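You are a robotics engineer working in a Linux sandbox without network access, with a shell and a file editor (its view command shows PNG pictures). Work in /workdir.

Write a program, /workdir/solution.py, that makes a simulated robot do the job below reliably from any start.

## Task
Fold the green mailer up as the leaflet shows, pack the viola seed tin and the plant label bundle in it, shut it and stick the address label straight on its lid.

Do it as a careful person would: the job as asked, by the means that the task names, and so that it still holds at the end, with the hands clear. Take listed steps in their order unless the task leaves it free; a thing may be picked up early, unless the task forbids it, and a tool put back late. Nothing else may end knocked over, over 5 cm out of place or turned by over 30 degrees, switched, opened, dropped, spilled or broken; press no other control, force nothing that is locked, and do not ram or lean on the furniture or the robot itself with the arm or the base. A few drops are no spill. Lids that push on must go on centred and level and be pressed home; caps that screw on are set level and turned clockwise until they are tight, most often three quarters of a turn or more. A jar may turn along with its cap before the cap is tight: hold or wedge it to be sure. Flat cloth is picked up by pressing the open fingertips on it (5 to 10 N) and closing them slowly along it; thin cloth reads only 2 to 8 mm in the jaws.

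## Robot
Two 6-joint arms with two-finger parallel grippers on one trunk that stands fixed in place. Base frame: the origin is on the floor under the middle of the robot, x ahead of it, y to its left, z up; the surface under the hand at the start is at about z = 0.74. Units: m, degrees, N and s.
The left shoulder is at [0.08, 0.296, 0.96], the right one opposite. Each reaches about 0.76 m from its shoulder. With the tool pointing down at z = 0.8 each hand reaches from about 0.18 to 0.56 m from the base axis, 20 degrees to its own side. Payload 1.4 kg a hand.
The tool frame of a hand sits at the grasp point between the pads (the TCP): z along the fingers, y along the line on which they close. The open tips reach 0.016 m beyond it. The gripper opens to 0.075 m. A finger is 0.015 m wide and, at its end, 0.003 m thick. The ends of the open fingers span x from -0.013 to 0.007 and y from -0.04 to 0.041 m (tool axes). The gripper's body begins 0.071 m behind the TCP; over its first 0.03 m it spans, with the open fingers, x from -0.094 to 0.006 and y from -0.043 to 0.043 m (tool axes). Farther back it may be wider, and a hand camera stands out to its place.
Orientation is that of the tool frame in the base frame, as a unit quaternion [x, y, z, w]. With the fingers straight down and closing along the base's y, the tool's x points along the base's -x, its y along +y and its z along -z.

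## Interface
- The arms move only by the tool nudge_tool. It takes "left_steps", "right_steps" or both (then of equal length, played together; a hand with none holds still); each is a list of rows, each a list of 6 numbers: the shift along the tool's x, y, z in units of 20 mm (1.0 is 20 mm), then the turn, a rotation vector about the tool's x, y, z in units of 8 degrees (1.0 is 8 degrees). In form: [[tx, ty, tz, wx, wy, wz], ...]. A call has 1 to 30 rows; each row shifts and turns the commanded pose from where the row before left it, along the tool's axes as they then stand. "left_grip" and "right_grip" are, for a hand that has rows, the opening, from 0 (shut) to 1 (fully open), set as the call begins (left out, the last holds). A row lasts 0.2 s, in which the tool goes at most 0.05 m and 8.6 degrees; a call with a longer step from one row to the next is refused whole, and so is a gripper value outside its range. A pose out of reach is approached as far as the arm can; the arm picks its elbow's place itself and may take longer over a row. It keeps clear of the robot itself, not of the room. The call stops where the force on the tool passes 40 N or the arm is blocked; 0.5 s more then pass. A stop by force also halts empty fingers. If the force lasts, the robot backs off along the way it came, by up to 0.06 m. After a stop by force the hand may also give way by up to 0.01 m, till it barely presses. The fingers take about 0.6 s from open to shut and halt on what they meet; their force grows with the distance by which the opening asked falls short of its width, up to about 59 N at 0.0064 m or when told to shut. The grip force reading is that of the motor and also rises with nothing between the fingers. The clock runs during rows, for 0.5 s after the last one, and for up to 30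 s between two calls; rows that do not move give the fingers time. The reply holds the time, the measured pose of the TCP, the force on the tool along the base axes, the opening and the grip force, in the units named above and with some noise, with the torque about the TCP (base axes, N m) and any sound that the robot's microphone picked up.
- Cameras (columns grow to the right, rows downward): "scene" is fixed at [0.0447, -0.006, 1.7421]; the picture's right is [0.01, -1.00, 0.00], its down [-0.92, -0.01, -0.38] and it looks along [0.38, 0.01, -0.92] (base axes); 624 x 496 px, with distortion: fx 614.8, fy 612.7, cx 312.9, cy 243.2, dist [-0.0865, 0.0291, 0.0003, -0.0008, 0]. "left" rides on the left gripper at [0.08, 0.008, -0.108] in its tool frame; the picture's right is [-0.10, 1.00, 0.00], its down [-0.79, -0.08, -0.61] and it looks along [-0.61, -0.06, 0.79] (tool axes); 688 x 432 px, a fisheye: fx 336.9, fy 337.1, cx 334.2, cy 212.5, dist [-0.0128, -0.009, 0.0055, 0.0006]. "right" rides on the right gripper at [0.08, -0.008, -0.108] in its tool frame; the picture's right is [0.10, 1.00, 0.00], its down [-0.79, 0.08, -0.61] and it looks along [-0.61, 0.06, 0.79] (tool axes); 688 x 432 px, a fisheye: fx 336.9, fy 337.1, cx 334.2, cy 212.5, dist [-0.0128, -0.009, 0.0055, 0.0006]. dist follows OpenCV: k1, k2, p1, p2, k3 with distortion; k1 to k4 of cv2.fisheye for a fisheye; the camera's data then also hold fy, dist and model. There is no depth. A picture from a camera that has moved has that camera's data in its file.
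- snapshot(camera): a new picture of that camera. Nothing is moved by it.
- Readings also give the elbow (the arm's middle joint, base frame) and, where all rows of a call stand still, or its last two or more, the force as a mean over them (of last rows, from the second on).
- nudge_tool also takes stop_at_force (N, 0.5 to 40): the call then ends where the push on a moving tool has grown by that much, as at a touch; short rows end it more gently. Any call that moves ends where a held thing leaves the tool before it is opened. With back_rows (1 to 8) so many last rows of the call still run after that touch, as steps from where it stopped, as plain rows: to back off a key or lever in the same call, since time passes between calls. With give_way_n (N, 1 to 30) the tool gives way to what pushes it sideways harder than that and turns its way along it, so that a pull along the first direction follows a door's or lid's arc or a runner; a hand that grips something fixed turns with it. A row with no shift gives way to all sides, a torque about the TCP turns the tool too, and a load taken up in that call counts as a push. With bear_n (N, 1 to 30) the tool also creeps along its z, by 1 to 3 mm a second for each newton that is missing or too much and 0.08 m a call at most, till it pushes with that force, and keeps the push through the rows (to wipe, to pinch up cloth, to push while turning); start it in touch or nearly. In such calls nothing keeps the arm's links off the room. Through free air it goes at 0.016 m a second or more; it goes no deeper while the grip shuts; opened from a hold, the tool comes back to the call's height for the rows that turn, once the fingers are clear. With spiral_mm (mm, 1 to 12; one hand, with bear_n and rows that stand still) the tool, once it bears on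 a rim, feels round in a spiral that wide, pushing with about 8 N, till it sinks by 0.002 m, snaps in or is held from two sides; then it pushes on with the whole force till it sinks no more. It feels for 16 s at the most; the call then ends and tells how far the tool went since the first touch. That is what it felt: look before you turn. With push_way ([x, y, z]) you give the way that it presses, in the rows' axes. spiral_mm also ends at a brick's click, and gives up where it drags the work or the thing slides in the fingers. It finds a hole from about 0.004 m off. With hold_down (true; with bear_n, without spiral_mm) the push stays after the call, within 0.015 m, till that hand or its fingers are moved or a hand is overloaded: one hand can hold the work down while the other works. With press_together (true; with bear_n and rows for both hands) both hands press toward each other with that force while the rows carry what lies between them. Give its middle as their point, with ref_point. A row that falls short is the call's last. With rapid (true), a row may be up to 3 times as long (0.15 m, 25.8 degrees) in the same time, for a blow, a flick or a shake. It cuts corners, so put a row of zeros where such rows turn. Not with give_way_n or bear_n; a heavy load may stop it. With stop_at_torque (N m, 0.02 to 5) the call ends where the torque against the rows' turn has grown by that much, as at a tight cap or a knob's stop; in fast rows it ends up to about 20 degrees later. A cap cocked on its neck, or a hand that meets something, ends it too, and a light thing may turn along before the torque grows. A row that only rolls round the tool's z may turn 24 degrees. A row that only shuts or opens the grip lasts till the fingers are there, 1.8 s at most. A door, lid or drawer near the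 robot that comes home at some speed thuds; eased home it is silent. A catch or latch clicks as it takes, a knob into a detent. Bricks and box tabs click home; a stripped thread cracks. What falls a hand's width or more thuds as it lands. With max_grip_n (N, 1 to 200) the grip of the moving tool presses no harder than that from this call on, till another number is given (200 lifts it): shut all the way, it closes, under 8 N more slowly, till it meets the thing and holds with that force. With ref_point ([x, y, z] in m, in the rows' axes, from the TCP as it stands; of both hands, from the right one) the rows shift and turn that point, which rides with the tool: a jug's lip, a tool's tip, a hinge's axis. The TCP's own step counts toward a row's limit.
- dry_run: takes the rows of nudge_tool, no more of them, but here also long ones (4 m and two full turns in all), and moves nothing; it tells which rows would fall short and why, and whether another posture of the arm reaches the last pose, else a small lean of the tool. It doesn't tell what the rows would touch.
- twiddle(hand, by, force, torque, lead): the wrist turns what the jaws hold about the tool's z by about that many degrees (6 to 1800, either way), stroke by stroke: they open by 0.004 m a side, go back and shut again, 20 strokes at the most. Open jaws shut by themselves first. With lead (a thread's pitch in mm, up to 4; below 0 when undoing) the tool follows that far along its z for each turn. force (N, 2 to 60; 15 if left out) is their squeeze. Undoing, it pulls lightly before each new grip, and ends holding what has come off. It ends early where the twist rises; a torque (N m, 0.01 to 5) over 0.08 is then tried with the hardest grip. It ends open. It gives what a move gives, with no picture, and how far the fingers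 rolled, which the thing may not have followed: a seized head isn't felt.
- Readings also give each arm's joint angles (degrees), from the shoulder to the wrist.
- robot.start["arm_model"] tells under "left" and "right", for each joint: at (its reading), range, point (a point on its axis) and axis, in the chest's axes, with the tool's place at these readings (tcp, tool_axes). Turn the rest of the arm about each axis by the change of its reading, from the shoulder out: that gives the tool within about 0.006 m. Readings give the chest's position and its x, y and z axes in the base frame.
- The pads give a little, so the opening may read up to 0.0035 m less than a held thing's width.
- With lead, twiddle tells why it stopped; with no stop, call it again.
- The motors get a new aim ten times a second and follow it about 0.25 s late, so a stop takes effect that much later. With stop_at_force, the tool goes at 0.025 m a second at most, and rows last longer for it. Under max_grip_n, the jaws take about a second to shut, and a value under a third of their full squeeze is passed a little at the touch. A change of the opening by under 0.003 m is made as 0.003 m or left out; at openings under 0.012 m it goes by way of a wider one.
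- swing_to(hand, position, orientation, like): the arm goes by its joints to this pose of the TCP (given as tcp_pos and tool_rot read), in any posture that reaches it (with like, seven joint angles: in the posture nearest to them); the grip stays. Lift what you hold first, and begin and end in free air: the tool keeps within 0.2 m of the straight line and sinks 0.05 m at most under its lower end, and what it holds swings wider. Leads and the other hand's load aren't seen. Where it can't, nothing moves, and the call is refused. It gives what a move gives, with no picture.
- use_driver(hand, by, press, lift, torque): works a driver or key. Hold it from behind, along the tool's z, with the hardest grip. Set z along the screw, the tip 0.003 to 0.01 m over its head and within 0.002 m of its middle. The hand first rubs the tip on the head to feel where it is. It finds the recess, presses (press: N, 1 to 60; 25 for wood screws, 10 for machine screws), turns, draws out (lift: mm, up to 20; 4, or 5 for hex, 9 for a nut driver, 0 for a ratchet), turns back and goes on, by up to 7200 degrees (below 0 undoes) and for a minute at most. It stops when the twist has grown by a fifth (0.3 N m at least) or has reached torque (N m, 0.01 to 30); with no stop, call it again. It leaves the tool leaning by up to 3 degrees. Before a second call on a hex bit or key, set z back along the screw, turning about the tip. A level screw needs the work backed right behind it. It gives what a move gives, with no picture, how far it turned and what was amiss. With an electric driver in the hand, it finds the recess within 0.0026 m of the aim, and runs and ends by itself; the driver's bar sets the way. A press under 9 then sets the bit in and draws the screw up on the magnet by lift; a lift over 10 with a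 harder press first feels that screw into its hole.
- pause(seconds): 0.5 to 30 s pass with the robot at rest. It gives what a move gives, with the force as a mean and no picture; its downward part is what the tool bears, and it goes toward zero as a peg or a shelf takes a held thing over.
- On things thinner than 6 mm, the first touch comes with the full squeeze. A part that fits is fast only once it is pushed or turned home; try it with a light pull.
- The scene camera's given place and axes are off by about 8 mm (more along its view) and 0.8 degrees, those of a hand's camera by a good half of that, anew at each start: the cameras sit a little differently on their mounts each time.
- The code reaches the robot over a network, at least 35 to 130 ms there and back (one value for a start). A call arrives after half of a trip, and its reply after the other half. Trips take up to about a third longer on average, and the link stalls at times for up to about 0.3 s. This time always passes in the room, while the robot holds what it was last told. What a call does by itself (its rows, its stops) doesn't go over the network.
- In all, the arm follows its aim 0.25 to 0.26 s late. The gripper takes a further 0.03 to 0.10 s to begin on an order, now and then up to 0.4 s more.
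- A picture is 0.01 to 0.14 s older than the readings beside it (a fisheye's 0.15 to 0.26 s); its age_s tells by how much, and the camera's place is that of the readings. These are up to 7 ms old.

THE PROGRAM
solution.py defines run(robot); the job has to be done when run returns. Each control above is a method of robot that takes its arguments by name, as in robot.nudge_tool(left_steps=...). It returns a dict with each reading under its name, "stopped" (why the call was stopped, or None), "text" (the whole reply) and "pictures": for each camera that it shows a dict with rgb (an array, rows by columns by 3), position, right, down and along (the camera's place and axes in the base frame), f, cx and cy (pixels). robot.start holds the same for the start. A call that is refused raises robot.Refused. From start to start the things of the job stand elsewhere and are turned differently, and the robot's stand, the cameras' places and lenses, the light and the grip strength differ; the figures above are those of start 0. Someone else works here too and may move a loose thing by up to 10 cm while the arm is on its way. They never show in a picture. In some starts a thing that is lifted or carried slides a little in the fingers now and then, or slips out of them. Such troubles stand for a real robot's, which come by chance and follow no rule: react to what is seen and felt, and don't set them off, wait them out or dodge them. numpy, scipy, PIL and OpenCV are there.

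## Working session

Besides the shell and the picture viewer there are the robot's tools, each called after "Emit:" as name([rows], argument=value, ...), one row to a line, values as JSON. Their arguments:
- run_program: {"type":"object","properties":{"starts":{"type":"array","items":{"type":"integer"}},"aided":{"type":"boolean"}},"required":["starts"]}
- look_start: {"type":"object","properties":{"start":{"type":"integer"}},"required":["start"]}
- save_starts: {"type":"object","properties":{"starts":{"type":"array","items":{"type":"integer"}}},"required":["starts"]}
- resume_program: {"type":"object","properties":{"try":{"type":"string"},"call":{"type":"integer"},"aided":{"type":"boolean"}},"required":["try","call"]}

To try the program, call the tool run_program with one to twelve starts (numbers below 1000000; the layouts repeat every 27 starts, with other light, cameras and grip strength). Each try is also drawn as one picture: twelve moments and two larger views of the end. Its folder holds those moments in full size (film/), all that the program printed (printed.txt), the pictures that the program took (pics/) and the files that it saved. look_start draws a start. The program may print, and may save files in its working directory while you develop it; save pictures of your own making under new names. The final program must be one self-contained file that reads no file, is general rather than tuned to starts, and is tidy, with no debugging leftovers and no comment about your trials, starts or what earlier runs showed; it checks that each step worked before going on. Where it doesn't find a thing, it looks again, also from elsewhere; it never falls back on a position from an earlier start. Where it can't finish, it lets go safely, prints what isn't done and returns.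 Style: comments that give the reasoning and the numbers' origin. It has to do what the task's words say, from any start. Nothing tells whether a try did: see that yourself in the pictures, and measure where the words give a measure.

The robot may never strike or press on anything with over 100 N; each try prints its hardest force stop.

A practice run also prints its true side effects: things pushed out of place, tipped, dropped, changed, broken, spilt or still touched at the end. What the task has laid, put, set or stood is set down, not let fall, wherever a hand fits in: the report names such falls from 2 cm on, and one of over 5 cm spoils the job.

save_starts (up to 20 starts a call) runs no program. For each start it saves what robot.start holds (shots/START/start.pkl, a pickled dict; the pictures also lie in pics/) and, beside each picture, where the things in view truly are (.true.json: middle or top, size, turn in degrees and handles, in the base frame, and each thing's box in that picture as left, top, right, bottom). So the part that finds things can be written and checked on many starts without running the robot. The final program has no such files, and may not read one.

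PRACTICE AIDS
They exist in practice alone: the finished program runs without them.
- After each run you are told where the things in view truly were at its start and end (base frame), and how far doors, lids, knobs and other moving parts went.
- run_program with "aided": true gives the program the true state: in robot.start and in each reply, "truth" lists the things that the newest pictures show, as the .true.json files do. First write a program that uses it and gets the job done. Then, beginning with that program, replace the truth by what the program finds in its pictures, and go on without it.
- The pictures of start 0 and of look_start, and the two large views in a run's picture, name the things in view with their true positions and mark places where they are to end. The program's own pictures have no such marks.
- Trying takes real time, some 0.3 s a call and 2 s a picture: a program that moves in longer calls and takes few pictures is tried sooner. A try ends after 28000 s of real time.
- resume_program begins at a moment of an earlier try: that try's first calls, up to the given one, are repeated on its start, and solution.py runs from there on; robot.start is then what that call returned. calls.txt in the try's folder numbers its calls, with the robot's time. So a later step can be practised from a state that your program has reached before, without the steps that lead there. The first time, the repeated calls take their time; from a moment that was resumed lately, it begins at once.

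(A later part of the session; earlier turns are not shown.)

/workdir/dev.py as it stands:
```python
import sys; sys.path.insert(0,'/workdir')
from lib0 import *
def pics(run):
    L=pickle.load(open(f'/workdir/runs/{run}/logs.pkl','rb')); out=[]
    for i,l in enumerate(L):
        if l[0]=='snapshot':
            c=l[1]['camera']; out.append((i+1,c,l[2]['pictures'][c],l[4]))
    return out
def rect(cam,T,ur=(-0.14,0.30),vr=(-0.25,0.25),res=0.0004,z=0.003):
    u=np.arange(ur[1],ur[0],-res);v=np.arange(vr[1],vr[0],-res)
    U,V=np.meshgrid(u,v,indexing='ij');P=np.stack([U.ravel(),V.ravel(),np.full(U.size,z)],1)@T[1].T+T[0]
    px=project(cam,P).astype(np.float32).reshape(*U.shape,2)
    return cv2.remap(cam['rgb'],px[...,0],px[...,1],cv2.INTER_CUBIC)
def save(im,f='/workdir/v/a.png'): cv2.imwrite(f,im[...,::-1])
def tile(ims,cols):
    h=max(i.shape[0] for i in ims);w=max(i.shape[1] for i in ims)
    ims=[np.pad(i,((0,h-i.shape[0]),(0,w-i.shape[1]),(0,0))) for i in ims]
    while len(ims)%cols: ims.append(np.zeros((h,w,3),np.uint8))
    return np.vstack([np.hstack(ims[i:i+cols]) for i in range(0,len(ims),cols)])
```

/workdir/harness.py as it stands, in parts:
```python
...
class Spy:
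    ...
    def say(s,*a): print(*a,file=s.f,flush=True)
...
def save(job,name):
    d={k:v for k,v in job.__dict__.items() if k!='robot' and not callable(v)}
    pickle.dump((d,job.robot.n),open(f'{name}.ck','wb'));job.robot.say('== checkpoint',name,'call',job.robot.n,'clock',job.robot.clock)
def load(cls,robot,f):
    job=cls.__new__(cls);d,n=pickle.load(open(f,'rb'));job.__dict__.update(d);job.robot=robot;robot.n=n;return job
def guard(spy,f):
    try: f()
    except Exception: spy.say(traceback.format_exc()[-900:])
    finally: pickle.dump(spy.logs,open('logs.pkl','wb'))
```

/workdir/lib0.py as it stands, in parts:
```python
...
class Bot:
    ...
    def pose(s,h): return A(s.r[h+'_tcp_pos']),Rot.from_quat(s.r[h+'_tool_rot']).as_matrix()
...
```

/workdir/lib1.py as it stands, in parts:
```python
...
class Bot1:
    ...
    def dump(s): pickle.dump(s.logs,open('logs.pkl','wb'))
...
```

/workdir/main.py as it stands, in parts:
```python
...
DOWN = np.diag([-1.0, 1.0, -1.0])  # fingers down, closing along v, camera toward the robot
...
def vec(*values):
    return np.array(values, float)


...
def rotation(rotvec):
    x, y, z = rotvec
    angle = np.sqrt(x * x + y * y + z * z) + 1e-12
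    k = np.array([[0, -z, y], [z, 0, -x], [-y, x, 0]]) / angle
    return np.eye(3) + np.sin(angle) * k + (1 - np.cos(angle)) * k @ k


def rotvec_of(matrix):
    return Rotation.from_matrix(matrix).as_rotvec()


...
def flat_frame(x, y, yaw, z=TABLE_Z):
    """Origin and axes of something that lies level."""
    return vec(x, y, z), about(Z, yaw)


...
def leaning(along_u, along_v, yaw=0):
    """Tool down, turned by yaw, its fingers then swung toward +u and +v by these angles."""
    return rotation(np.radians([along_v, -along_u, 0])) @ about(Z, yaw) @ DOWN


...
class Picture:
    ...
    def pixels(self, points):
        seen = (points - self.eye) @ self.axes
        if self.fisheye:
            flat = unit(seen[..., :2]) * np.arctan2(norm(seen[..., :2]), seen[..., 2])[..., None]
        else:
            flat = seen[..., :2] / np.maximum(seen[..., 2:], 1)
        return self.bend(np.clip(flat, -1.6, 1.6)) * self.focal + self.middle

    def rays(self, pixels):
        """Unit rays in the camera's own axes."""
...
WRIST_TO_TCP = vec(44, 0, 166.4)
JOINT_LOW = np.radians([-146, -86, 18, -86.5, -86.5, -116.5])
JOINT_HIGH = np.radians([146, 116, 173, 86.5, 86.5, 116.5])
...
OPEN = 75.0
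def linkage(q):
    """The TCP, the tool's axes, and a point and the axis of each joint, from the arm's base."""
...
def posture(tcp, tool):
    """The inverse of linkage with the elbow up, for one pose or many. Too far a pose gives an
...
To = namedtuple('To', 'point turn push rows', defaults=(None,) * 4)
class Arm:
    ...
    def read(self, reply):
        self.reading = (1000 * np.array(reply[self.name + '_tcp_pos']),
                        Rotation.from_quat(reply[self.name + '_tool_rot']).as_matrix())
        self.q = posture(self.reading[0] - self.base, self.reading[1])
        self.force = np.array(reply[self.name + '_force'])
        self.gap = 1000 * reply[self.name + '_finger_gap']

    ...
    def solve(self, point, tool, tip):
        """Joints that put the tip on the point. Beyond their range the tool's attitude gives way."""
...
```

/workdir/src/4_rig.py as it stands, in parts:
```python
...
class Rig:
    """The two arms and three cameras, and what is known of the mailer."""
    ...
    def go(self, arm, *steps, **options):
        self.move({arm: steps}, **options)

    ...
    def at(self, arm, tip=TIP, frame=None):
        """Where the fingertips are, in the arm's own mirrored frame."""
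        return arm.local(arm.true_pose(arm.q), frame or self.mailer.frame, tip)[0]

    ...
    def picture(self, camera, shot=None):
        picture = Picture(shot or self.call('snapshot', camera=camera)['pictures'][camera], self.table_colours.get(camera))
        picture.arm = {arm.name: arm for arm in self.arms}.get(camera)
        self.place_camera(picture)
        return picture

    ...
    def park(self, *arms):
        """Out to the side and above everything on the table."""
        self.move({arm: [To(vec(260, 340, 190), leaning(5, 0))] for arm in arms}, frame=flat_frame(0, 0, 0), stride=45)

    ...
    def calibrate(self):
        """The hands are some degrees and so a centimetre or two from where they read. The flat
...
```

Emit:
run_program(starts=[18,1], aided=true)

```text
start 18: the program ran to its end; ended at 122 s after 72 calls; force stops 0; side effects: none; picture: runs/075_start18/film.png
truly, at the start (base frame, m): green mailer middle [0.361, 0.026, 0.741], turned -80.0 degrees; viola seed tin middle [0.336, 0.333, 0.748], turned -84.0 degrees; green mailer inside top [0.365, 0.027, 0.743], turned -80.0 degrees; plant label bundle middle [0.573, 0.271, 0.748], turned 88.0 degrees; address label middle [0.583, -0.3, 0.815], turned -84.0 degrees; green mailer left inner wall middle [0.327, 0.214, 0.741], turned to 0.0 degrees (shut 90.0, open 0.0); green mailer left wall top middle [0.333, 0.182, 0.741], turned to 0.0 degrees (shut 90.0, open 0.0); green mailer left outer wall middle [0.339, 0.148, 0.741], turned to -0.0 degrees (shut 90.0, open 0.0); green mailer left front ear middle [0.259, 0.123, 0.741], turned to -0.0 degrees (shut 90.0, open 0.0); green mailer left back ear middle [0.422, 0.152, 0.741], turned to 0.0 degrees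 (shut 90.0, open 0.0); green mailer right front ear middle [0.3, -0.1, 0.741], turned to -0.0 degrees (shut 90.0, open 0.0); green mailer front wall middle [0.278, 0.011, 0.741], turned to 0.0 degrees (shut 90.0, open 0.0); green mailer right outer wall middle [0.383, -0.096, 0.741], turned to -0.0 degrees (shut 90.0, open 0.0); green mailer right wall top middle [0.389, -0.129, 0.741], turned to 0.0 degrees (shut 90.0, open 0.0); green mailer right inner wall middle [0.395, -0.162, 0.741], turned to 0.0 degrees (shut 90.0, open 0.0); green mailer left lid wing middle [0.506, 0.158, 0.741], turned to 0.0 degrees (shut 90.0, open 0.0)
truly, at the end (base frame, m): green mailer middle [0.361, 0.026, 0.742], turned -80.0 degrees; viola seed tin middle [0.336, 0.333, 0.748], turned -84.0 degrees; green mailer inside top [0.365, 0.027, 0.743], turned -80.0 degrees; plant label bundle middle [0.573, 0.271, 0.748], turned 88.0 degrees; address label middle [0.583, -0.3, 0.815], turned -84.0 degrees; green mailer left inner wall middle [0.327, 0.214, 0.742], turned to -0.0 degrees (shut 90.0, open 0.0); green mailer left wall top middle [0.333, 0.182, 0.742], turned to -0.0 degrees (shut 90.0, open 0.0); pink blotter middle [0.323, 0.535, 0.751], turned -91.0 degrees; green mailer left outer wall middle [0.339, 0.148, 0.742], turned to 0.1 degrees (shut 90.0, open 0.0); green mailer left front ear middle [0.259, 0.123, 0.742], turned to 0.0 degrees (shut 90.0, open 0.0); green mailer right inner wall middle [0.394, -0.162, 0.742], turned to 0.3 degrees (shut 90.0, open 0.0); cover card middle [0.408, 0.535, 0.751], turned -89.0 degrees; green mailer right front ear middle [0.299, -0.1, 0.742], turned to 0.0 degrees (shut 90.0, open 0.0); green mailer right wall top middle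 [0.389, -0.129, 0.742], turned to -0.2 degrees (shut 90.0, open 0.0); green mailer left back ear middle [0.422, 0.153, 0.741], turned to 0.0 degrees (shut 90.0, open 0.0); green mailer right outer wall middle [0.383, -0.096, 0.742], turned to 0.1 degrees (shut 90.0, open 0.0)
truly, parts that move: green mailer left inner wall turns from 90 (shut) to 0 (open) degrees: 0 at the start, 0 to 0 on the way, -0 at the end; green mailer left wall top turns from 90 (shut) to 0 (open) degrees: 0 at the start, 0 to 0 on the way, -0 at the end; green mailer left outer wall turns from 90 (shut) to 0 (open) degrees: -0 at the start, -0 to 0.1 on the way, 0.1 at the end; green mailer left front ear turns from 90 (shut) to 0 (open) degrees: -0 at the start, -0 to -0 on the way, 0 at the end; green mailer left back ear turns from 90 (shut) to 0 (open) degrees: 0 at the start, 0 to 0 on the way, 0 at the end; green mailer right front ear turns from 90 (shut) to 0 (open) degrees: -0 at the start, -0 to -0 on the way, 0 at the end; green mailer front wall turns from 90 (shut) to 0 (open) degrees: 0 at the start, 0 to 0 on the way, -0 at the end; green mailer right outer wall turns from 90 (shut) to 0 (open) degrees: -0 at the start, -0.1 to 0.1 on the way, 0.1 at the end

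start 1: the program ran to its end; ended at 119 s after 72 calls; force stops 0; side effects: none; picture: runs/075_start1/film.png
truly, at the start (base frame, m): green mailer middle [0.343, -0.104, 0.741], turned -105.0 degrees; viola seed tin middle [0.35, 0.261, 0.748], turned -95.0 degrees; green mailer inside top [0.347, -0.105, 0.743], turned -105.0 degrees; plant label bundle middle [0.423, 0.219, 0.748], turned -75.0 degrees; address label middle [0.309, -0.447, 0.815], turned -121.0 degrees; green mailer left front ear middle [0.293, 0.027, 0.741], turned to -0.0 degrees (shut 90.0, open 0.0); green mailer left outer wall middle [0.375, 0.016, 0.741], turned to -0.0 degrees (shut 90.0, open 0.0); green mailer left wall top middle [0.384, 0.049, 0.741], turned to 0.0 degrees (shut 90.0, open 0.0); green mailer left inner wall middle [0.393, 0.081, 0.741], turned to 0.0 degrees (shut 90.0, open 0.0); green mailer front wall middle [0.263, -0.083, 0.741], turned to 0.0 degrees (shut 90.0, open 0.0); green mailer right outer wall middle [0.312, -0.224, 0.741], turned to -0.0 degrees (shut 90.0, open 0.0); green mailer right wall top middle [0.303, -0.257, 0.741], turned to 0.0 degrees (shut 90.0, open 0.0); green mailer right inner wall middle [0.294, -0.289, 0.741], turned to 0.0 degrees (shut 90.0, open 0.0); green mailer right back ear middle [0.394, -0.235, 0.741], turned to 0.0 degrees (shut 90.0, open 0.0); green mailer right front ear middle [0.234, -0.192, 0.741], turned to -0.0 degrees (shut 90.0, open 0.0); green mailer left back ear middle [0.452, -0.016, 0.741], turned to 0.0 degrees (shut 90.0, open 0.0)
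truly, at the end (base frame, m): green mailer middle [0.343, -0.104, 0.741], turned -105.0 degrees; viola seed tin middle [0.35, 0.261, 0.748], turned -95.0 degrees; green mailer inside top [0.347, -0.105, 0.743], turned -105.0 degrees; plant label bundle middle [0.423, 0.219, 0.748], turned -75.0 degrees; address label middle [0.309, -0.447, 0.815], turned -121.0 degrees; green mailer right inner wall middle [0.294, -0.289, 0.742], turned to -0.0 degrees (shut 90.0, open 0.0); pink blotter middle [0.273, 0.435, 0.751], turned -91.0 degrees; green mailer right wall top middle [0.303, -0.257, 0.742], turned to -0.0 degrees (shut 90.0, open 0.0); label feeder middle [0.344, -0.467, 0.777], turned -121.0 degrees; cover card middle [0.358, 0.435, 0.751], turned -89.0 degrees; green mailer right outer wall middle [0.312, -0.224, 0.742], turned to 0.0 degrees (shut 90.0, open 0.0); green mailer right front ear middle [0.234, -0.193, 0.742], turned to 0.0 degrees (shut 90.0, open 0.0); green mailer right back ear middle [0.394, -0.235, 0.742], turned to 0.0 degrees (shut 90.0, open 0.0); batten rest middle [0.406, 0.435, 0.744], turned -90.0 degrees; blue blotter middle [0.443, 0.435, 0.751], turned -89.0 degrees; green mailer right lid wing middle [0.478, -0.248, 0.742], turned to 0.0 degrees (shut 90.0, open 0.0)
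truly, parts that move: green mailer left front ear turns from 90 (shut) to 0 (open) degrees: -0 at the start, -0 to -0 on the way, 0 at the end; green mailer left outer wall turns from 90 (shut) to 0 (open) degrees: -0 at the start, -0.1 to -0 on the way, 0 at the end; green mailer left wall top turns from 90 (shut) to 0 (open) degrees: 0 at the start, -0.1 to 0 on the way, -0.1 at the end; green mailer left inner wall turns from 90 (shut) to 0 (open) degrees: 0 at the start, 0 to 0.2 on the way, 0.2 at the end; green mailer front wall turns from 90 (shut) to 0 (open) degrees: 0 at the start, 0 to 0 on the way, 0 at the end; green mailer right outer wall turns from 90 (shut) to 0 (open) degrees: -0 at the start, -0 to -0 on the way, 0 at the end; green mailer right wall top turns from 90 (shut) to 0 (open) degrees: 0 at the start, 0 to 0 on the way, -0 at the end; green mailer right inner wall turns from 90 (shut) to 0 (open) degrees: 0 at the start, 0 to 0 on the way, -0 at the end
```

```bash
cd /workdir; cat runs/075_start18/log.txt runs/075_start1/log.txt; python -c "
import pickle,numpy as np
np.set_printoptions(suppress=True,precision=1,linewidth=200)
for h,x in pickle.load(open('v/C18.pkl','rb')).items(): print(h,np.degrees(x[:6]),x[12:15]*1000,np.degrees(x[15:]),x[6:9]*1000,np.degrees(x[9:12]))"
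```

```text
3 [0.4 0.9 0.1] 0.0
6 [0.4 0.9 1.  0.6 0.8 0.7] 0.1
13 [0.4 0.9 1.7 1.6 1.4 0.8 1.7 2.3 1.9 1.7 1.3 2.7 2.3] 0.3
14 [0.4 0.9 1.7 1.6 1.4 0.8 1.7 2.3 1.9 1.7 1.3 2.7 2.3 0.1] 0.3
17 [0.5 1.  1.7 1.6 1.4 0.8 1.8 2.3 1.9 1.7 1.3 2.7 2.3 1.7 1.5 1.  0.7] 0.3
24 [0.5 1.  1.7 1.6 1.4 0.8 1.7 2.3 1.9 1.7 1.3 2.7 2.3 3.4 2.3 1.1 1.9 1.8 2.1 2.  3.2 1.5 1.6 2.2] 0.5
26 [0.5 0.5 1.7 1.6 1.4 0.8 1.7 2.2 1.9 1.7 1.3 2.7 2.2 0.4 3.3 2.2 1.  1.8 1.8 2.  1.8 3.  1.5 1.5 2.2 0.2] 0.5
pose err [ 0.9 -3.3 -0.1] clock 83.1 53
[ 0.   0.2  0.4 -1.1 -1.6  1.7] [-1.7 -0.6 -0.9] [ 0.2 -0.8  0. ] [ 3.9 -2.3 -5.5] [0.2 0.1 0.2]
[-0.   0.2  0.4  0.6 -1.3 -2.2] [ 2.5  2.2 -3.2] [-0.3 -0.8 -0. ] [ 2.2  2.7 -1.2] [-0.1  0.  -0.2]
== checkpoint cal call 53 clock 83.1
  ! 54 left hand out of reach, approached as far as the arm can: row 11 (row 11: the arm would meet the robot's body; short by 0.02 m and 0.0 degrees)
a move fell short
left [-1.4  1.1  3.4] [-3.9  1.9 14.9]
  ! 60 left hand out of reach, approached as far as the arm can: row 1 (row 1: the arm would meet the robot's body; short by 0.004 m and 0.0 degrees)
a move fell short
right [-4.2 -0.6  2.4] [-1.7 -2.1 14.6]
right [-3.5 -1.1  1.5] [-2.7 -1.4 15.2]
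right [-4.3  0.3 -2.7] [0.6 0.4 5.8]
3 [0.4 0.3 0. ] 0.0
6 [0.6 0.8 2.2 0.7 1.4 1.3] 0.1
13 [0.6 0.7 3.1 2.4 2.8 1.9 1.3 1.9 1.5 2.6 3.8 1.3 2.8] 0.3
14 [0.6 0.7 3.1 2.4 2.8 1.9 1.3 1.9 1.5 2.6 3.8 1.3 2.8 0.2] 0.3
17 [0.6 0.8 3.1 2.4 2.8 1.9 1.3 1.9 1.5 2.6 3.8 1.3 2.8 1.7 0.8 1.5 0.8] 0.3
24 [0.6 0.8 3.1 2.4 2.8 1.9 1.3 1.9 1.5 2.6 3.8 1.3 2.8 2.3 1.4 1.7 1.2 2.7 3.2 1.5 2.5 1.7 1.  0.6] 0.6
26 [0.5 0.2 3.  2.3 2.7 1.8 1.2 1.9 1.4 2.5 3.8 1.3 2.8 0.2 2.2 1.4 1.6 1.2 2.6 3.1 1.4 2.5 1.7 1.  0.6 0.2] 0.5
pose err [-1.3 -0.9  0.2] clock 79.7 53
[ 0.3  0.3  0.1  0.8 -1.1  1.9] [-0.1 -1.3 -3.2] [ 0.4 -0.8  0. ] [1.9 3.4 2.4] [ 0.1  0.  -0.1]
[ 0.3  0.1  1.1 -0.9 -0.8  2.5] [-0.6 -1.5  0.3] [-0.3 -0.7  0. ] [ 5.8 -2.9 -0.2] [-0.  -0.   0.2]
== checkpoint cal call 53 clock 79.7
left [-1.6  0.9  2.6] [-1.2  2.1 15.3]
left [-3.2  0.7  1.8] [-3.3  2.2 14.6]
left [-1.6  2.4 -2.4] [0.7 1.6 9.2]
  ! 64 right hand out of reach, approached as far as the arm can: row 4 (row 4: the arm would meet the robot's body; short by 0.014 m and 3.0 degrees)
a move fell short
right [-3.6  1.7  2.6] [-5.4  0.1 18.3]
  ! 70 right hand out of reach, approached as far as the arm can: row 1 (row 1: the arm would meet the robot's body; short by 0.005 m and 0.0 degrees)
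a move fell short
right [ 0.2  0.3 -0.2  1.3  1.3 -2.4] [ 3.3  3.3 -5.8] [-0.1 -0.9  0. ] [ 2.3  3.4 -1.5] [-0.1 -0.2 -0.1]
left [-0.6  1.1 -0.6 -0.5 -1.8 -2. ] [-5.7 -1.5 -5.8] [ 0.2 -1.1  0.1] [  5.2  -2.8 -10.8] [ 0.2 -0.2  0.1]
```

```bash
cd /workdir; cat > solution.py <<'E'
import sys;sys.path.insert(0,'/workdir')
from harness import *
def run(robot):
    spy=Spy(robot)
    def f():
        class R(Rig):
            def calibration_postures(s,arm,lens): return Rig.calibration_postures(s,arm,lens,16)
        r=R(spy);P=r.calibrate();save(r,'cal');touch=[]
        for a in r.arms:
            for p,R_ in (([30,60,2.8],leaning(3,0)),([120,60,2.8],leaning(25,0)),([0,70,2.8],leaning(0,-35)),([30,70,2.8],leaning(30,-10,-80))):
                p=vec(*p)
                try:
                    r.go(a,To(p+90*Z,R_),To(p+25*Z),To(p+12*Z,rows=3),gap=0,stride=40,still=1);P.append(r.picture(a.name));P[-1].tag='near';D=[]
                    for z in range(8,-8,-2):
                        r.go(a,To(p+z*Z),still=1);D.append((z,r.at(a)[2]-2.8,a.force[2]))
                    P.append(r.picture(a.name));P[-1].tag=D
                    spy.say(a.name,' '.join(f'{z}:{b:.1f}/{f:.0f}' for z,b,f in D));r.go(a,To(p+90*Z))
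                except Trouble as e: spy.say(e)
            r.park(a)
        pickle.dump((P,r.arms,r.mailer,r.scene_error),open('pictures.pkl','wb'))
        rng=np.random.default_rng(int(abs(r.mailer.pose[1])));out=[];a=r.left
        r.go(a,To(vec(380,180,100),DOWN),frame=flat_frame(0,0,0),gap=OPEN)
        while len(out)<60:
            R_=leaning(rng.uniform(-10,50),rng.uniform(-60,30),rng.uniform(-120,120));p=rng.uniform((220,-50,750),(360,330,920));q=posture(p-a.base,R_)
            if min((q-JOINT_LOW).min(),(JOINT_HIGH-q).min())<0.05: continue
            row=np.r_[(p-a.sent[0])@a.sent[1]/20,np.degrees(rotvec_of(a.sent[1].T@R_))/8]
            try: t=robot.dry_run(left_steps=[row.tolist()])['text']
            except robot.Refused as e: t='refused '+str(e)
            out.append((p,R_,t))
        pickle.dump(out,open('dry.pkl','wb'))
    guard(spy,f)
E
python - <<'E'
import re
s=open('/workdir/src/4_rig.py').read()
print(len(s))
E
```

```text
14044
```

Emit:
run_program(starts=[18,6,10,23])

```text
start 18: the program ran to its end; ended at 224 s after 232 calls; force stops 0; side effects: none; picture: runs/076_start18/film.png
truly, at the start (base frame, m): green mailer middle [0.361, 0.026, 0.741], turned -80.0 degrees; viola seed tin middle [0.336, 0.333, 0.748], turned -84.0 degrees; green mailer inside top [0.365, 0.027, 0.743], turned -80.0 degrees; plant label bundle middle [0.573, 0.271, 0.748], turned 88.0 degrees; address label middle [0.583, -0.3, 0.815], turned -84.0 degrees; green mailer left inner wall middle [0.327, 0.214, 0.741], turned to 0.0 degrees (shut 90.0, open 0.0); green mailer left wall top middle [0.333, 0.182, 0.741], turned to 0.0 degrees (shut 90.0, open 0.0); green mailer left outer wall middle [0.339, 0.148, 0.741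], turned to -0.0 degrees (shut 90.0, open 0.0); green mailer left front ear middle [0.259, 0.123, 0.741], turned to -0.0 degrees (shut 90.0, open 0.0); green mailer left back ear middle [0.422, 0.152, 0.741], turned to 0.0 degrees (shut 90.0, open 0.0); green mailer right front ear middle [0.3, -0.1, 0.741], turned to -0.0 degrees (shut 90.0, open 0.0); green mailer front wall middle [0.278, 0.011, 0.741], turned to 0.0 degrees (shut 90.0, open 0.0); green mailer right outer wall middle [0.383, -0.096, 0.741], turned to -0.0 degrees (shut 90.0, open 0.0); green mailer right wall top middle [0.389, -0.129, 0.741], turned to 0.0 degrees (shut 90.0, open 0.0); green mailer right inner wall middle [0.395, -0.162, 0.741], turned to 0.0 degrees (shut 90.0, open 0.0); green mailer left lid wing middle [0.506, 0.158, 0.741], turned to 0.0 degrees (shut 90.0, open 0.0)
truly, at the end (base frame, m): green mailer middle [0.368, 0.026, 0.742], turned -80.0 degrees; viola seed tin middle [0.336, 0.333, 0.748], turned -84.0 degrees; green mailer inside top [0.372, 0.027, 0.743], turned -80.0 degrees; plant label bundle middle [0.573, 0.271, 0.748], turned 88.0 degrees; address label middle [0.583, -0.3, 0.815], turned -84.0 degrees; green mailer left wall top middle [0.34, 0.181, 0.742], turned to 0.0 degrees (shut 90.0, open 0.0); green mailer left outer wall middle [0.346, 0.148, 0.742], turned to 0.0 degrees (shut 90.0, open 0.0); green mailer left inner wall middle [0.334, 0.214, 0.742], turned to -0.0 degrees (shut 90.0, open 0.0); green mailer left back ear middle [0.429, 0.152, 0.742], turned to 0.1 degrees (shut 90.0, open 0.0); green mailer left front ear middle [0.267, 0.123, 0.742], turned to 0.0 degrees (shut 90.0, open 0.0); green mailer left lid wing middle [0.514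, 0.159, 0.742], turned to 0.1 degrees (shut 90.0, open 0.0); green mailer back wall middle [0.451, 0.041, 0.741], turned to 0.0 degrees (shut 90.0, open 0.0); green mailer front wall middle [0.286, 0.011, 0.742], turned to 0.0 degrees (shut 90.0, open 0.0); green mailer lid middle [0.532, 0.056, 0.742], turned to 0.0 degrees (shut 90.0, open 0.0); green mailer tuck flap middle [0.61, 0.07, 0.742], turned to -0.0 degrees (shut 90.0, open 0.0); green mailer right back ear middle [0.47, -0.071, 0.742], turned to 0.0 degrees (shut 90.0, open 0.0)
truly, parts that move: green mailer left inner wall turns from 90 (shut) to 0 (open) degrees: 0 at the start, 0 to 0 on the way, -0 at the end; green mailer left wall top turns from 90 (shut) to 0 (open) degrees: 0 at the start, 0 to 0 on the way, 0 at the end; green mailer left outer wall turns from 90 (shut) to 0 (open) degrees: -0 at the start, -0 to -0 on the way, 0 at the end; green mailer left front ear turns from 90 (shut) to 0 (open) degrees: -0 at the start, -0 to -0 on the way, 0 at the end; green mailer left back ear turns from 90 (shut) to 0 (open) degrees: 0 at the start, 0 to 0.1 on the way, 0.1 at the end; green mailer right front ear turns from 90 (shut) to 0 (open) degrees: -0 at the start, -0 to -0 on the way, 0 at the end; green mailer front wall turns from 90 (shut) to 0 (open) degrees: 0 at the start, 0 to 0 on the way, 0 at the end; green mailer right outer wall turns from 90 (shut) to 0 (open) degrees: -0 at the start, -0 to -0 on the way, 0 at the end

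start 6: the program ran to its end; ended at 222 s after 232 calls; force stops 0; side effects: none; picture: runs/076_start6/film.png
truly, at the start (base frame, m): green mailer middle [0.394, 0.012, 0.741], turned -99.0 degrees; viola seed tin middle [0.43, 0.302, 0.748], turned 36.0 degrees; green mailer inside top [0.398, 0.011, 0.743], turned -99.0 degrees; plant label bundle middle [0.597, 0.277, 0.748], turned -156.0 degrees; address label middle [0.619, -0.221, 0.815], turned -94.0 degrees; green mailer right front ear middle [0.295, -0.087, 0.741], turned to -0.0 degrees (shut 90.0, open 0.0); green mailer right outer wall middle [0.374, -0.111, 0.741], turned to -0.0 degrees (shut 90.0, open 0.0); green mailer right wall top middle [0.369, -0.144, 0.741], turned to 0.0 degrees (shut 90.0, open 0.0); green mailer left front ear middle [0.331, 0.137, 0.741], turned to -0.0 degrees (shut 90.0, open 0.0); green mailer right inner wall middle [0.364, -0.177, 0.741], turned to 0.0 degrees (shut 90.0, open 0.0); green mailer front wall middle [0.311, 0.025, 0.741], turned to -0.0 degrees (shut 90.0, open 0.0); green mailer left inner wall middle [0.424, 0.2, 0.741], turned to 0.0 degrees (shut 90.0, open 0.0); green mailer left wall top middle [0.419, 0.168, 0.741], turned to 0.0 degrees (shut 90.0, open 0.0); green mailer right back ear middle [0.458, -0.113, 0.741], turned to 0.0 degrees (shut 90.0, open 0.0); green mailer left outer wall middle [0.414, 0.134, 0.741], turned to -0.0 degrees (shut 90.0, open 0.0); green mailer back wall middle [0.477, -0.002, 0.741], turned to -0.0 degrees (shut 90.0, open 0.0)
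truly, at the end (base frame, m): green mailer middle [0.4, 0.013, 0.742], turned -99.0 degrees; viola seed tin middle [0.43, 0.302, 0.748], turned 36.0 degrees; green mailer inside top [0.404, 0.013, 0.743], turned -99.0 degrees; plant label bundle middle [0.597, 0.277, 0.748], turned -156.0 degrees; address label middle [0.619, -0.221, 0.815], turned -94.0 degrees; green mailer left wall top middle [0.426, 0.169, 0.742], turned to -0.0 degrees (shut 90.0, open 0.0); green mailer left front ear middle [0.337, 0.139, 0.742], turned to 0.0 degrees (shut 90.0, open 0.0); green mailer left inner wall middle [0.431, 0.202, 0.742], turned to -0.0 degrees (shut 90.0, open 0.0); green mailer left outer wall middle [0.42, 0.136, 0.742], turned to 0.0 degrees (shut 90.0, open 0.0); green mailer left back ear middle [0.5, 0.112, 0.742], turned to 0.1 degrees (shut 90.0, open 0.0); green mailer front wall middle [0.317, 0.027, 0.742], turned to 0.0 degrees (shut 90.0, open 0.0); green mailer back wall middle [0.483, -0.001, 0.741], turned to 0.0 degrees (shut 90.0, open 0.0); green mailer left lid wing middle [0.581, 0.089, 0.742], turned to 0.1 degrees (shut 90.0, open 0.0); green mailer right inner wall middle [0.368, -0.175, 0.742], turned to -0.0 degrees (shut 90.0, open 0.0); green mailer lid middle [0.564, -0.014, 0.742], turned to 0.0 degrees (shut 90.0, open 0.0); green mailer right front ear middle [0.3, -0.085, 0.742], turned to 0.0 degrees (shut 90.0, open 0.0)
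truly, parts that move: green mailer right front ear turns from 90 (shut) to 0 (open) degrees: -0 at the start, -0 to -0 on the way, 0 at the end; green mailer right outer wall turns from 90 (shut) to 0 (open) degrees: -0 at the start, -0 to -0 on the way, 0 at the end; green mailer right wall top turns from 90 (shut) to 0 (open) degrees: 0 at the start, 0 to 0 on the way, -0 at the end; green mailer left front ear turns from 90 (shut) to 0 (open) degrees: -0 at the start, -0 to -0 on the way, 0 at the end; green mailer right inner wall turns from 90 (shut) to 0 (open) degrees: 0 at the start, 0 to 0 on the way, -0 at the end; green mailer front wall turns from 90 (shut) to 0 (open) degrees: -0 at the start, -0 to -0 on the way, 0 at the end; green mailer left inner wall turns from 90 (shut) to 0 (open) degrees: 0 at the start, 0 to 0 on the way, -0 at the end; green mailer left wall top turns from 90 (shut) to 0 (open) degrees: 0 at the start, 0 to 0 on the way, -0 at the end

start 10: the program ran to its end; ended at 201 s after 211 calls; force stops 0; side effects: none; picture: runs/076_start10/film.png
truly, at the start (base frame, m): green mailer middle [0.406, 0.1, 0.741], turned -77.0 degrees; viola seed tin middle [0.427, 0.393, 0.748], turned 10.0 degrees; green mailer inside top [0.41, 0.101, 0.743], turned -77.0 degrees; plant label bundle middle [0.592, 0.329, 0.748], turned -180.0 degrees; address label middle [0.574, -0.272, 0.815], turned -106.0 degrees; green mailer left inner wall middle [0.364, 0.286, 0.741], turned to 0.0 degrees (shut 90.0, open 0.0); green mailer left wall top middle [0.371, 0.254, 0.741], turned to 0.0 degrees (shut 90.0, open 0.0); green mailer left outer wall middle [0.379, 0.221, 0.741], turned to -0.0 degrees (shut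 90.0, open 0.0); green mailer right front ear middle [0.35, -0.029, 0.741], turned to -0.0 degrees (shut 90.0, open 0.0); green mailer left front ear middle [0.3, 0.193, 0.741], turned to -0.0 degrees (shut 90.0, open 0.0); green mailer left back ear middle [0.462, 0.229, 0.741], turned to 0.0 degrees (shut 90.0, open 0.0); green mailer front wall middle [0.324, 0.082, 0.741], turned to -0.0 degrees (shut 90.0, open 0.0); green mailer right outer wall middle [0.433, -0.021, 0.741], turned to -0.0 degrees (shut 90.0, open 0.0); green mailer right wall top middle [0.44, -0.054, 0.741], turned to 0.0 degrees (shut 90.0, open 0.0); green mailer right inner wall middle [0.447, -0.087, 0.741], turned to 0.0 degrees (shut 90.0, open 0.0); green mailer left lid wing middle [0.546, 0.238, 0.741], turned to 0.0 degrees (shut 90.0, open 0.0)
truly, at the end (base frame, m): green mailer middle [0.416, 0.101, 0.742], turned -77.0 degrees; viola seed tin middle [0.427, 0.393, 0.748], turned 10.0 degrees; green mailer inside top [0.42, 0.102, 0.743], turned -77.0 degrees; plant label bundle middle [0.592, 0.329, 0.748], turned -180.0 degrees; address label middle [0.574, -0.272, 0.815], turned -106.0 degrees; green mailer left outer wall middle [0.389, 0.222, 0.742], turned to 0.0 degrees (shut 90.0, open 0.0); green mailer left front ear middle [0.31, 0.193, 0.742], turned to 0.0 degrees (shut 90.0, open 0.0); green mailer left wall top middle [0.381, 0.255, 0.742], turned to -0.0 degrees (shut 90.0, open 0.0); green mailer front wall middle [0.335, 0.083, 0.742], turned to 0.0 degrees (shut 90.0, open 0.0); green mailer left inner wall middle [0.373, 0.288, 0.742], turned to -0.0 degrees (shut 90.0, open 0.0); green mailer left back ear middle [0.471, 0.23, 0.742], turned to 0.1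 degrees (shut 90.0, open 0.0); green mailer back wall middle [0.498, 0.12, 0.742], turned to -0.0 degrees (shut 90.0, open 0.0); green mailer left lid wing middle [0.555, 0.24, 0.742], turned to 0.0 degrees (shut 90.0, open 0.0); green mailer right front ear middle [0.361, -0.028, 0.742], turned to 0.0 degrees (shut 90.0, open 0.0); green mailer right outer wall middle [0.444, -0.02, 0.742], turned to 0.1 degrees (shut 90.0, open 0.0); green mailer lid middle [0.579, 0.139, 0.742], turned to 0.3 degrees (shut 90.0, open 0.0)
truly, parts that move: green mailer left inner wall turns from 90 (shut) to 0 (open) degrees: 0 at the start, 0 to 0 on the way, -0 at the end; green mailer left wall top turns from 90 (shut) to 0 (open) degrees: 0 at the start, 0 to 0 on the way, -0 at the end; green mailer left outer wall turns from 90 (shut) to 0 (open) degrees: -0 at the start, -0 to -0 on the way, 0 at the end; green mailer right front ear turns from 90 (shut) to 0 (open) degrees: -0 at the start, -0 to -0 on the way, 0 at the end; green mailer left front ear turns from 90 (shut) to 0 (open) degrees: -0 at the start, -0 to -0 on the way, 0 at the end; green mailer left back ear turns from 90 (shut) to 0 (open) degrees: 0 at the start, 0 to 0.1 on the way, 0.1 at the end; green mailer front wall turns from 90 (shut) to 0 (open) degrees: -0 at the start, -0 to 0.1 on the way, 0 at the end; green mailer right outer wall turns from 90 (shut) to 0 (open) degrees: -0 at the start, -0 to 0.1 on the way, 0.1 at the end

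start 23: the program ran to its end; ended at 221 s after 232 calls; force stops 0; side effects: none; picture: runs/076_start23/film.png
truly, at the start (base frame, m): green mailer middle [0.373, -0.06, 0.741], turned -74.0 degrees; viola seed tin middle [0.405, 0.265, 0.748], turned 66.0 degrees; green mailer inside top [0.377, -0.059, 0.743], turned -74.0 degrees; plant label bundle middle [0.557, 0.219, 0.748], turned -26.0 degrees; address label middle [0.483, -0.332, 0.815], turned -90.0 degrees; green mailer left inner wall middle [0.321, 0.124, 0.741], turned to 0.0 degrees (shut 90.0, open 0.0); green mailer left wall top middle [0.33, 0.092, 0.741], turned to 0.0 degrees (shut 90.0, open 0.0); green mailer left outer wall middle [0.339, 0.06, 0.741], turned to -0.0 degrees (shut 90.0, open 0.0); green mailer left back ear middle [0.422, 0.072, 0.741], turned to 0.0 degrees (shut 90.0, open 0.0); green mailer left front ear middle [0.263, 0.027, 0.741], turned to -0.0 degrees (shut 90.0, open 0.0); green mailer right front ear middle [0.324, -0.191, 0.741], turned to -0.0 degrees (shut 90.0, open 0.0); green mailer front wall middle [0.292, -0.082, 0.741], turned to 0.0 degrees (shut 90.0, open 0.0); green mailer right outer wall middle [0.406, -0.179, 0.741], turned to -0.0 degrees (shut 90.0, open 0.0); green mailer right wall top middle [0.415, -0.212, 0.741], turned to 0.0 degrees (shut 90.0, open 0.0); green mailer left lid wing middle [0.505, 0.086, 0.741], turned to 0.0 degrees (shut 90.0, open 0.0); green mailer back wall middle [0.454, -0.037, 0.741], turned to -0.0 degrees (shut 90.0, open 0.0)
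truly, at the end (base frame, m): green mailer middle [0.379, -0.062, 0.742], turned -74.0 degrees; viola seed tin middle [0.405, 0.265, 0.748], turned 66.0 degrees; green mailer inside top [0.383, -0.061, 0.743], turned -74.0 degrees; plant label bundle middle [0.557, 0.219, 0.748], turned -26.0 degrees; address label middle [0.483, -0.332, 0.815], turned -90.0 degrees; green mailer left inner wall middle [0.326, 0.122, 0.742], turned to -0.0 degrees (shut 90.0, open 0.0); green mailer left wall top middle [0.335, 0.09, 0.742], turned to -0.0 degrees (shut 90.0, open 0.0); green mailer left back ear middle [0.427, 0.07, 0.742], turned to 0.0 degrees (shut 90.0, open 0.0); green mailer left outer wall middle [0.344, 0.057, 0.742], turned to 0.0 degrees (shut 90.0, open 0.0); green mailer left lid wing middle [0.51, 0.085, 0.742], turned to 0.0 degrees (shut 90.0, open 0.0); green mailer left front ear middle [0.268, 0.024, 0.742], turned to 0.0 degrees (shut 90.0, open 0.0); green mailer back wall middle [0.46, -0.038, 0.741], turned to 0.0 degrees (shut 90.0, open 0.0); green mailer right front ear middle [0.332, -0.194, 0.742], turned to 0.0 degrees (shut 90.0, open 0.0); green mailer lid middle [0.539, -0.015, 0.742], turned to 0.0 degrees (shut 90.0, open 0.0); green mailer right inner wall middle [0.433, -0.245, 0.742], turned to -0.0 degrees (shut 90.0, open 0.0); green mailer right wall top middle [0.423, -0.213, 0.742], turned to -0.0 degrees (shut 90.0, open 0.0)
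truly, parts that move: green mailer left inner wall turns from 90 (shut) to 0 (open) degrees: 0 at the start, 0 to 0 on the way, -0 at the end; green mailer left wall top turns from 90 (shut) to 0 (open) degrees: 0 at the start, 0 to 0 on the way, -0 at the end; green mailer left outer wall turns from 90 (shut) to 0 (open) degrees: -0 at the start, -0 to -0 on the way, 0 at the end; green mailer left back ear turns from 90 (shut) to 0 (open) degrees: 0 at the start, 0 to 0 on the way, 0 at the end; green mailer left front ear turns from 90 (shut) to 0 (open) degrees: -0 at the start, -0 to -0 on the way, 0 at the end; green mailer right front ear turns from 90 (shut) to 0 (open) degrees: -0 at the start, -0 to -0 on the way, 0 at the end; green mailer front wall turns from 90 (shut) to 0 (open) degrees: 0 at the start, 0 to 0 on the way, 0 at the end; green mailer right outer wall turns from 90 (shut) to 0 (open) degrees: -0 at the start, -0 to -0 on the way, 0 at the end
```

```bash
cd /workdir
head -9 runs/076_start18/log.txt; cat > t2.py <<'E'
from harness import *
from dev import save as sv,tile
import glob
ims=[]
for f in sorted(glob.glob('runs/076*/pictures.pkl')):
    P,arms,M,se=pickle.load(open(f,'rb'))
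    for a in arms:
        Q=[p for p in P if p.arm is not None and p.arm.name==a.name and not hasattr(p,'tag')]
        free=np.mean([p.card|p.table for p in Q],0);ex=np.mean([p.excess for p in Q],0)
        im=np.dstack([free*255,ex*900,0*ex]).clip(0,255).astype(np.uint8)[150:230,220:450]
        ims.append(cv2.resize(im,None,fx=3,fy=3,interpolation=cv2.INTER_NEAREST))
sv(tile(ims[:4],2))
D=sum([pickle.load(open(f,'rb')) for f in glob.glob('runs/076*/dry.pkl')],[])
import collections
print(collections.Counter(re.sub(r'[\d.]+','N',t)[:150] for p,R,t in D).most_common(6))
E
python t2.py
```

```text
== checkpoint cal call 73 clock 99.0
left 8:5.2/0 6:2.6/1 4:0.5/1 2:-0.9/2 0:-1.1/3 -2:-1.2/6 -4:-1.3/7 -6:-1.4/7
left 8:3.6/2 6:3.4/3 4:3.4/4 2:3.2/5 0:3.1/6 -2:3.1/7 -4:2.9/8 -6:2.8/10
left 8:5.5/2 6:4.4/1 4:2.5/2 2:0.3/2 0:0.3/2 -2:0.0/5 -4:-0.3/5 -6:-0.3/6
left 8:5.8/0 6:4.1/1 4:2.1/1 2:2.0/3 0:2.0/4 -2:1.7/6 -4:1.6/7 -6:1.3/8
right 8:2.4/1 6:0.8/0 4:-1.4/-0 2:-1.9/3 0:-2.1/3 -2:-2.2/5 -4:-2.3/4 -6:-2.4/6
right 8:2.8/2 6:2.6/2 4:2.4/3 2:2.3/4 0:2.0/5 -2:2.0/7 -4:1.8/8 -6:1.6/8
right 8:4.6/-0 6:2.7/2 4:0.2/1 2:-0.7/2 0:-0.8/2 -2:-0.9/3 -4:-1.5/5 -6:-1.3/5
right 8:3.9/1 6:2.2/1 4:1.1/2 2:0.9/2 0:0.8/3 -2:0.5/4 -4:0.6/3 -6:0.3/6
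[('every row is in reach', 226), ("left hand would fall short: row N (row N: the arm would meet the robot's body; short by N m and N degrees; no clear posture reaches the last pose from", 14)]
```

View /workdir/v/a.png

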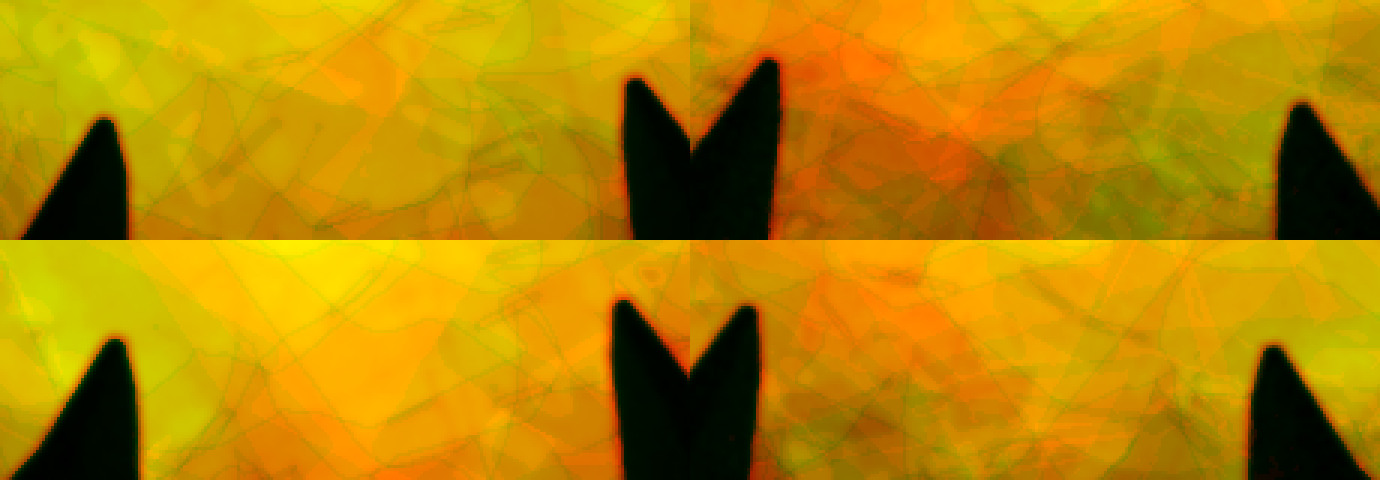

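```bash
cd /workdir; cat > t3.py <<'E'
from harness import *
import glob
def apexes(Q,a):
    free=np.mean([p.card|p.table for p in Q],0);P=Q[0];out=[]
    P.eye,P.axes=a.mount
    for sg in(-1,1):
        c,r=np.rint(P.pixels(vec(5,39*sg,16))).astype(int)
        w=free[r-40:r+40,c-45:c+45]<0.3
        n,lab=cv2.connectedComponents(w.astype(np.uint8));k=np.bincount(lab[-1][lab[-1]>0]).argmax();m=lab==k
        ys,xs=np.nonzero(m);o=np.argsort(ys,kind='stable');top=ys.min()
        cum=np.cumsum(m.sum(1));row=np.interp(40,cum,np.arange(80)+.5)
        wt=np.clip(row+.5-ys,0,1)
        out.append([c-45+(xs*wt).sum()/wt.sum(),r-40+(ys*wt).sum()/wt.sum()])
    return P.rays(np.array(out))
for f in sorted(glob.glob('runs/076*/pictures.pkl')):
    P,arms,M,se=pickle.load(open(f,'rb'))
    for a in arms:
        Q=[p for p in P if p.arm is not None and p.arm.name==a.name and not hasattr(p,'tag')]
        e=a.errors;d=apexes(Q,a)@(rotation(e[15:])@a.mount[1]).T
        # two points with equal z, 78 apart in y
        s=np.linalg.solve([[-d[0,1],d[1,1]],[d[0,2]+0*d[0,0],-d[1,2]]],[78,0]);pts=d*s[:,None]
        T=[p for p in P if p.arm is not None and p.arm.name==a.name and isinstance(getattr(p,'tag',0),list)]
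        print(f[9:17],a.name,'apex-nominal mount',(pts+a.mount[0]).mean(0),'dx',(pts[1,0]-pts[0,0]).round(1),'with calibrated',(pts+a.mount[0]+e[12:15]).mean(0),'base',e[6:9],np.degrees(e[9:12]),'touch',np.array([p.tag[4][1] for p in T]))
D=sum([pickle.load(open(f,'rb')) for f in glob.glob('runs/076*/dry.pkl')],[])
rows=[]
for p,R,t in D:
    cam=p+R@vec(88,0,-118);w=p-R@WRIST_TO_TCP;q=posture(p-vec(60,300,960),R);j=linkage(q)[2][3]+vec(60,300,960)
    rows.append((min(cam[0],w[0]),'every' in t,cam.round(),w.round(),j.round(),re.findall(r'short by ([\d.]+)',t)))
for r in sorted(rows,key=lambda r:r[0])[:42]: print(*r[1:])
E
python t3.py
```

```text
start10/ left apex-nominal mount [ 2.   3.2 12. ] dx -0.5 with calibrated [ 5.1  0.6 13.2] base [-2.2  2.  -0.9] [ 0.1 -0.4  0. ] touch [-1.   3.  -0.3  1.7]
start10/ right apex-nominal mount [ 4.1  0.7 12.9] dx -0.2 with calibrated [ 4.3 -0.1 13.5] base [ 1.4 -0.3 -3.2] [-0.6 -0.2 -0.1] touch [0.9 4.6]
start18/ left apex-nominal mount [ 0.7  3.3 19.8] dx -0.8 with calibrated [ 4.8  0.7 13.2] base [-1.4 -1.2 -1. ] [ 0.2 -0.8  0. ] touch [-1.1  3.1  0.3  2. ]
start18/ right apex-nominal mount [ 2.9 -2.3 14. ] dx 0.4 with calibrated [ 5.3  0.2 12.6] base [ 2.3  2.7 -2.8] [-0.3 -0.6 -0. ] touch [-2.1  2.  -0.8  0.8]
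start23/ left apex-nominal mount [ 1.5 -2.3 25.6] dx -0.5 with calibrated [ 4.8  0.7 14.4] base [ 2.4  1.4 -6.4] [ 0.6 -0.7  0. ] touch [-1.1  2.9 -0.6  0.9]
start23/ right apex-nominal mount [ 4.1 -2.9 11.6] dx 0.1 with calibrated [ 4.3 -0.3 12.6] base [ 2.8 -0.  -5.5] [-0.2 -0.9  0. ] touch [-2.   2.3 -1.3  0.7]
start6/p left apex-nominal mount [ 3.8  2.2 15.4] dx -0.2 with calibrated [ 4.2  0.3 13.9] base [-2.5  0.8 -2.2] [ 0.5 -0.5  0. ] touch [0.  3.9 0.4 1.6]
start6/p right apex-nominal mount [-3.9 -1.4 17.8] dx 0.4 with calibrated [ 3.6 -1.  12.2] base [ 3.7 -0.8 -3.2] [-0.4 -0.9 -0.1] touch [-1.   2.7 -0.1  1.1]
False [ 87. -36. 864.] [158.  61. 937.] [141. 102. 996.] ['0.042']
True [ 99. 136. 927.] [ 193.  192. 1015.] [ 169.  211. 1083.] []
False [105. 202. 795.] [165. 114. 887.] [163. 116. 960.] ['0.067']
True [112. 167. 934.] [ 201.  228. 1024.] [ 175.  241. 1092.] []
True [113.  -5. 931.] [ 196.   70. 1016.] [ 181.   95. 1084.] []
True [114.  41. 900.] [184. 139. 973.] [ 146.  188. 1013.] []
True [ 117.  245. 1006.] [ 172.  373. 1017.] [ 158.  364. 1089.] []
False [119. 233. 841.] [205. 344. 834.] [175. 334. 901.] ['0.046']
True [125.  -5. 954.] [ 221.   86. 1003.] [ 190.  128. 1056.] []
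False [126. 227. 875.] [253. 283. 895.] [234. 285. 967.] ['0.009']
False [ 130.  299. 1001.] [ 247.  368. 1036.] [ 251.  369. 1109.] ['0.006']
False [130.  63. 870.] [197. 154. 953.] [ 179.  173. 1022.] ['0.01']
False [130.  84. 820.] [190. 125. 941.] [ 167.  156. 1004.] ['0.041']
True [130.  82. 960.] [236. 171. 988.] [ 187.  207. 1031.] []
True [130.  -0. 953.] [ 167. -133.  983.] [ 173. -157. 1053.] []
True [130. 283. 929.] [213. 393. 957.] [ 204.  388. 1031.] []
True [131. 300. 911.] [ 226.  287. 1013.] [ 194.  289. 1079.] []
True [134. 354. 887.] [264. 358. 941.] [ 265.  358. 1015.] []
True [134. 320. 942.] [217. 427. 981.] [ 216.  426. 1055.] []
True [135. 182. 959.] [ 218.  195. 1072.] [ 180.  220. 1131.] []
False [137. 239. 822.] [245. 235. 912.] [237. 238. 986.] ['0.051']
True [138. 272. 880.] [218. 194. 964.] [ 198.  207. 1034.] []
True [140. 421. 897.] [253. 420. 981.] [ 277.  436. 1049.] []
True [140. 286. 878.] [228. 329. 979.] [ 196.  323. 1045.] []
True [ 143.  221. 1001.] [ 263.  246. 1069.] [ 250.  249. 1141.] []
True [143. -30. 942.] [ 251. -107.  988.] [ 260. -125. 1059.] []
True [144.  54. 940.] [ 220.  112. 1044.] [ 182.  156. 1090.] []
False [145. 316. 837.] [208. 206. 896.] [186. 220. 965.] ['0.033']
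True [148. 206. 953.] [242. 310. 943.] [ 229.  309. 1016.] []
True [149. 361. 930.] [ 188.  257. 1016.] [ 139.  273. 1068.] []
True [151.  93. 885.] [234.  15. 968.] [ 224.   30. 1040.] []
True [152. 203. 872.] [189.  67. 873.] [197.  51. 945.] []
True [153. 168. 895.] [235. 114. 996.] [ 222.  127. 1068.] []
True [192. 169. 928.] [153.  45. 982.] [ 141.   77. 1047.] []
True [153. 261. 895.] [202. 390. 925.] [190. 382. 998.] []
True [153. 350. 976.] [ 215.  275. 1079.] [ 185.  280. 1146.] []
True [170. 297. 978.] [157. 157. 971.] [ 155.  161. 1045.] []
True [160.  24. 960.] [293.  59. 985.] [ 279.   74. 1056.] []
False [160.  15. 944.] [ 174. -124.  935.] [ 181. -151. 1004.] ['0.019']
True [160. 132. 886.] [289. 115. 941.] [ 283.  120. 1014.] []
True [160. 252. 877.] [265. 166. 912.] [271. 162. 986.] []
True [162. 226. 877.] [290. 273. 912.] [270. 276. 983.] []
```

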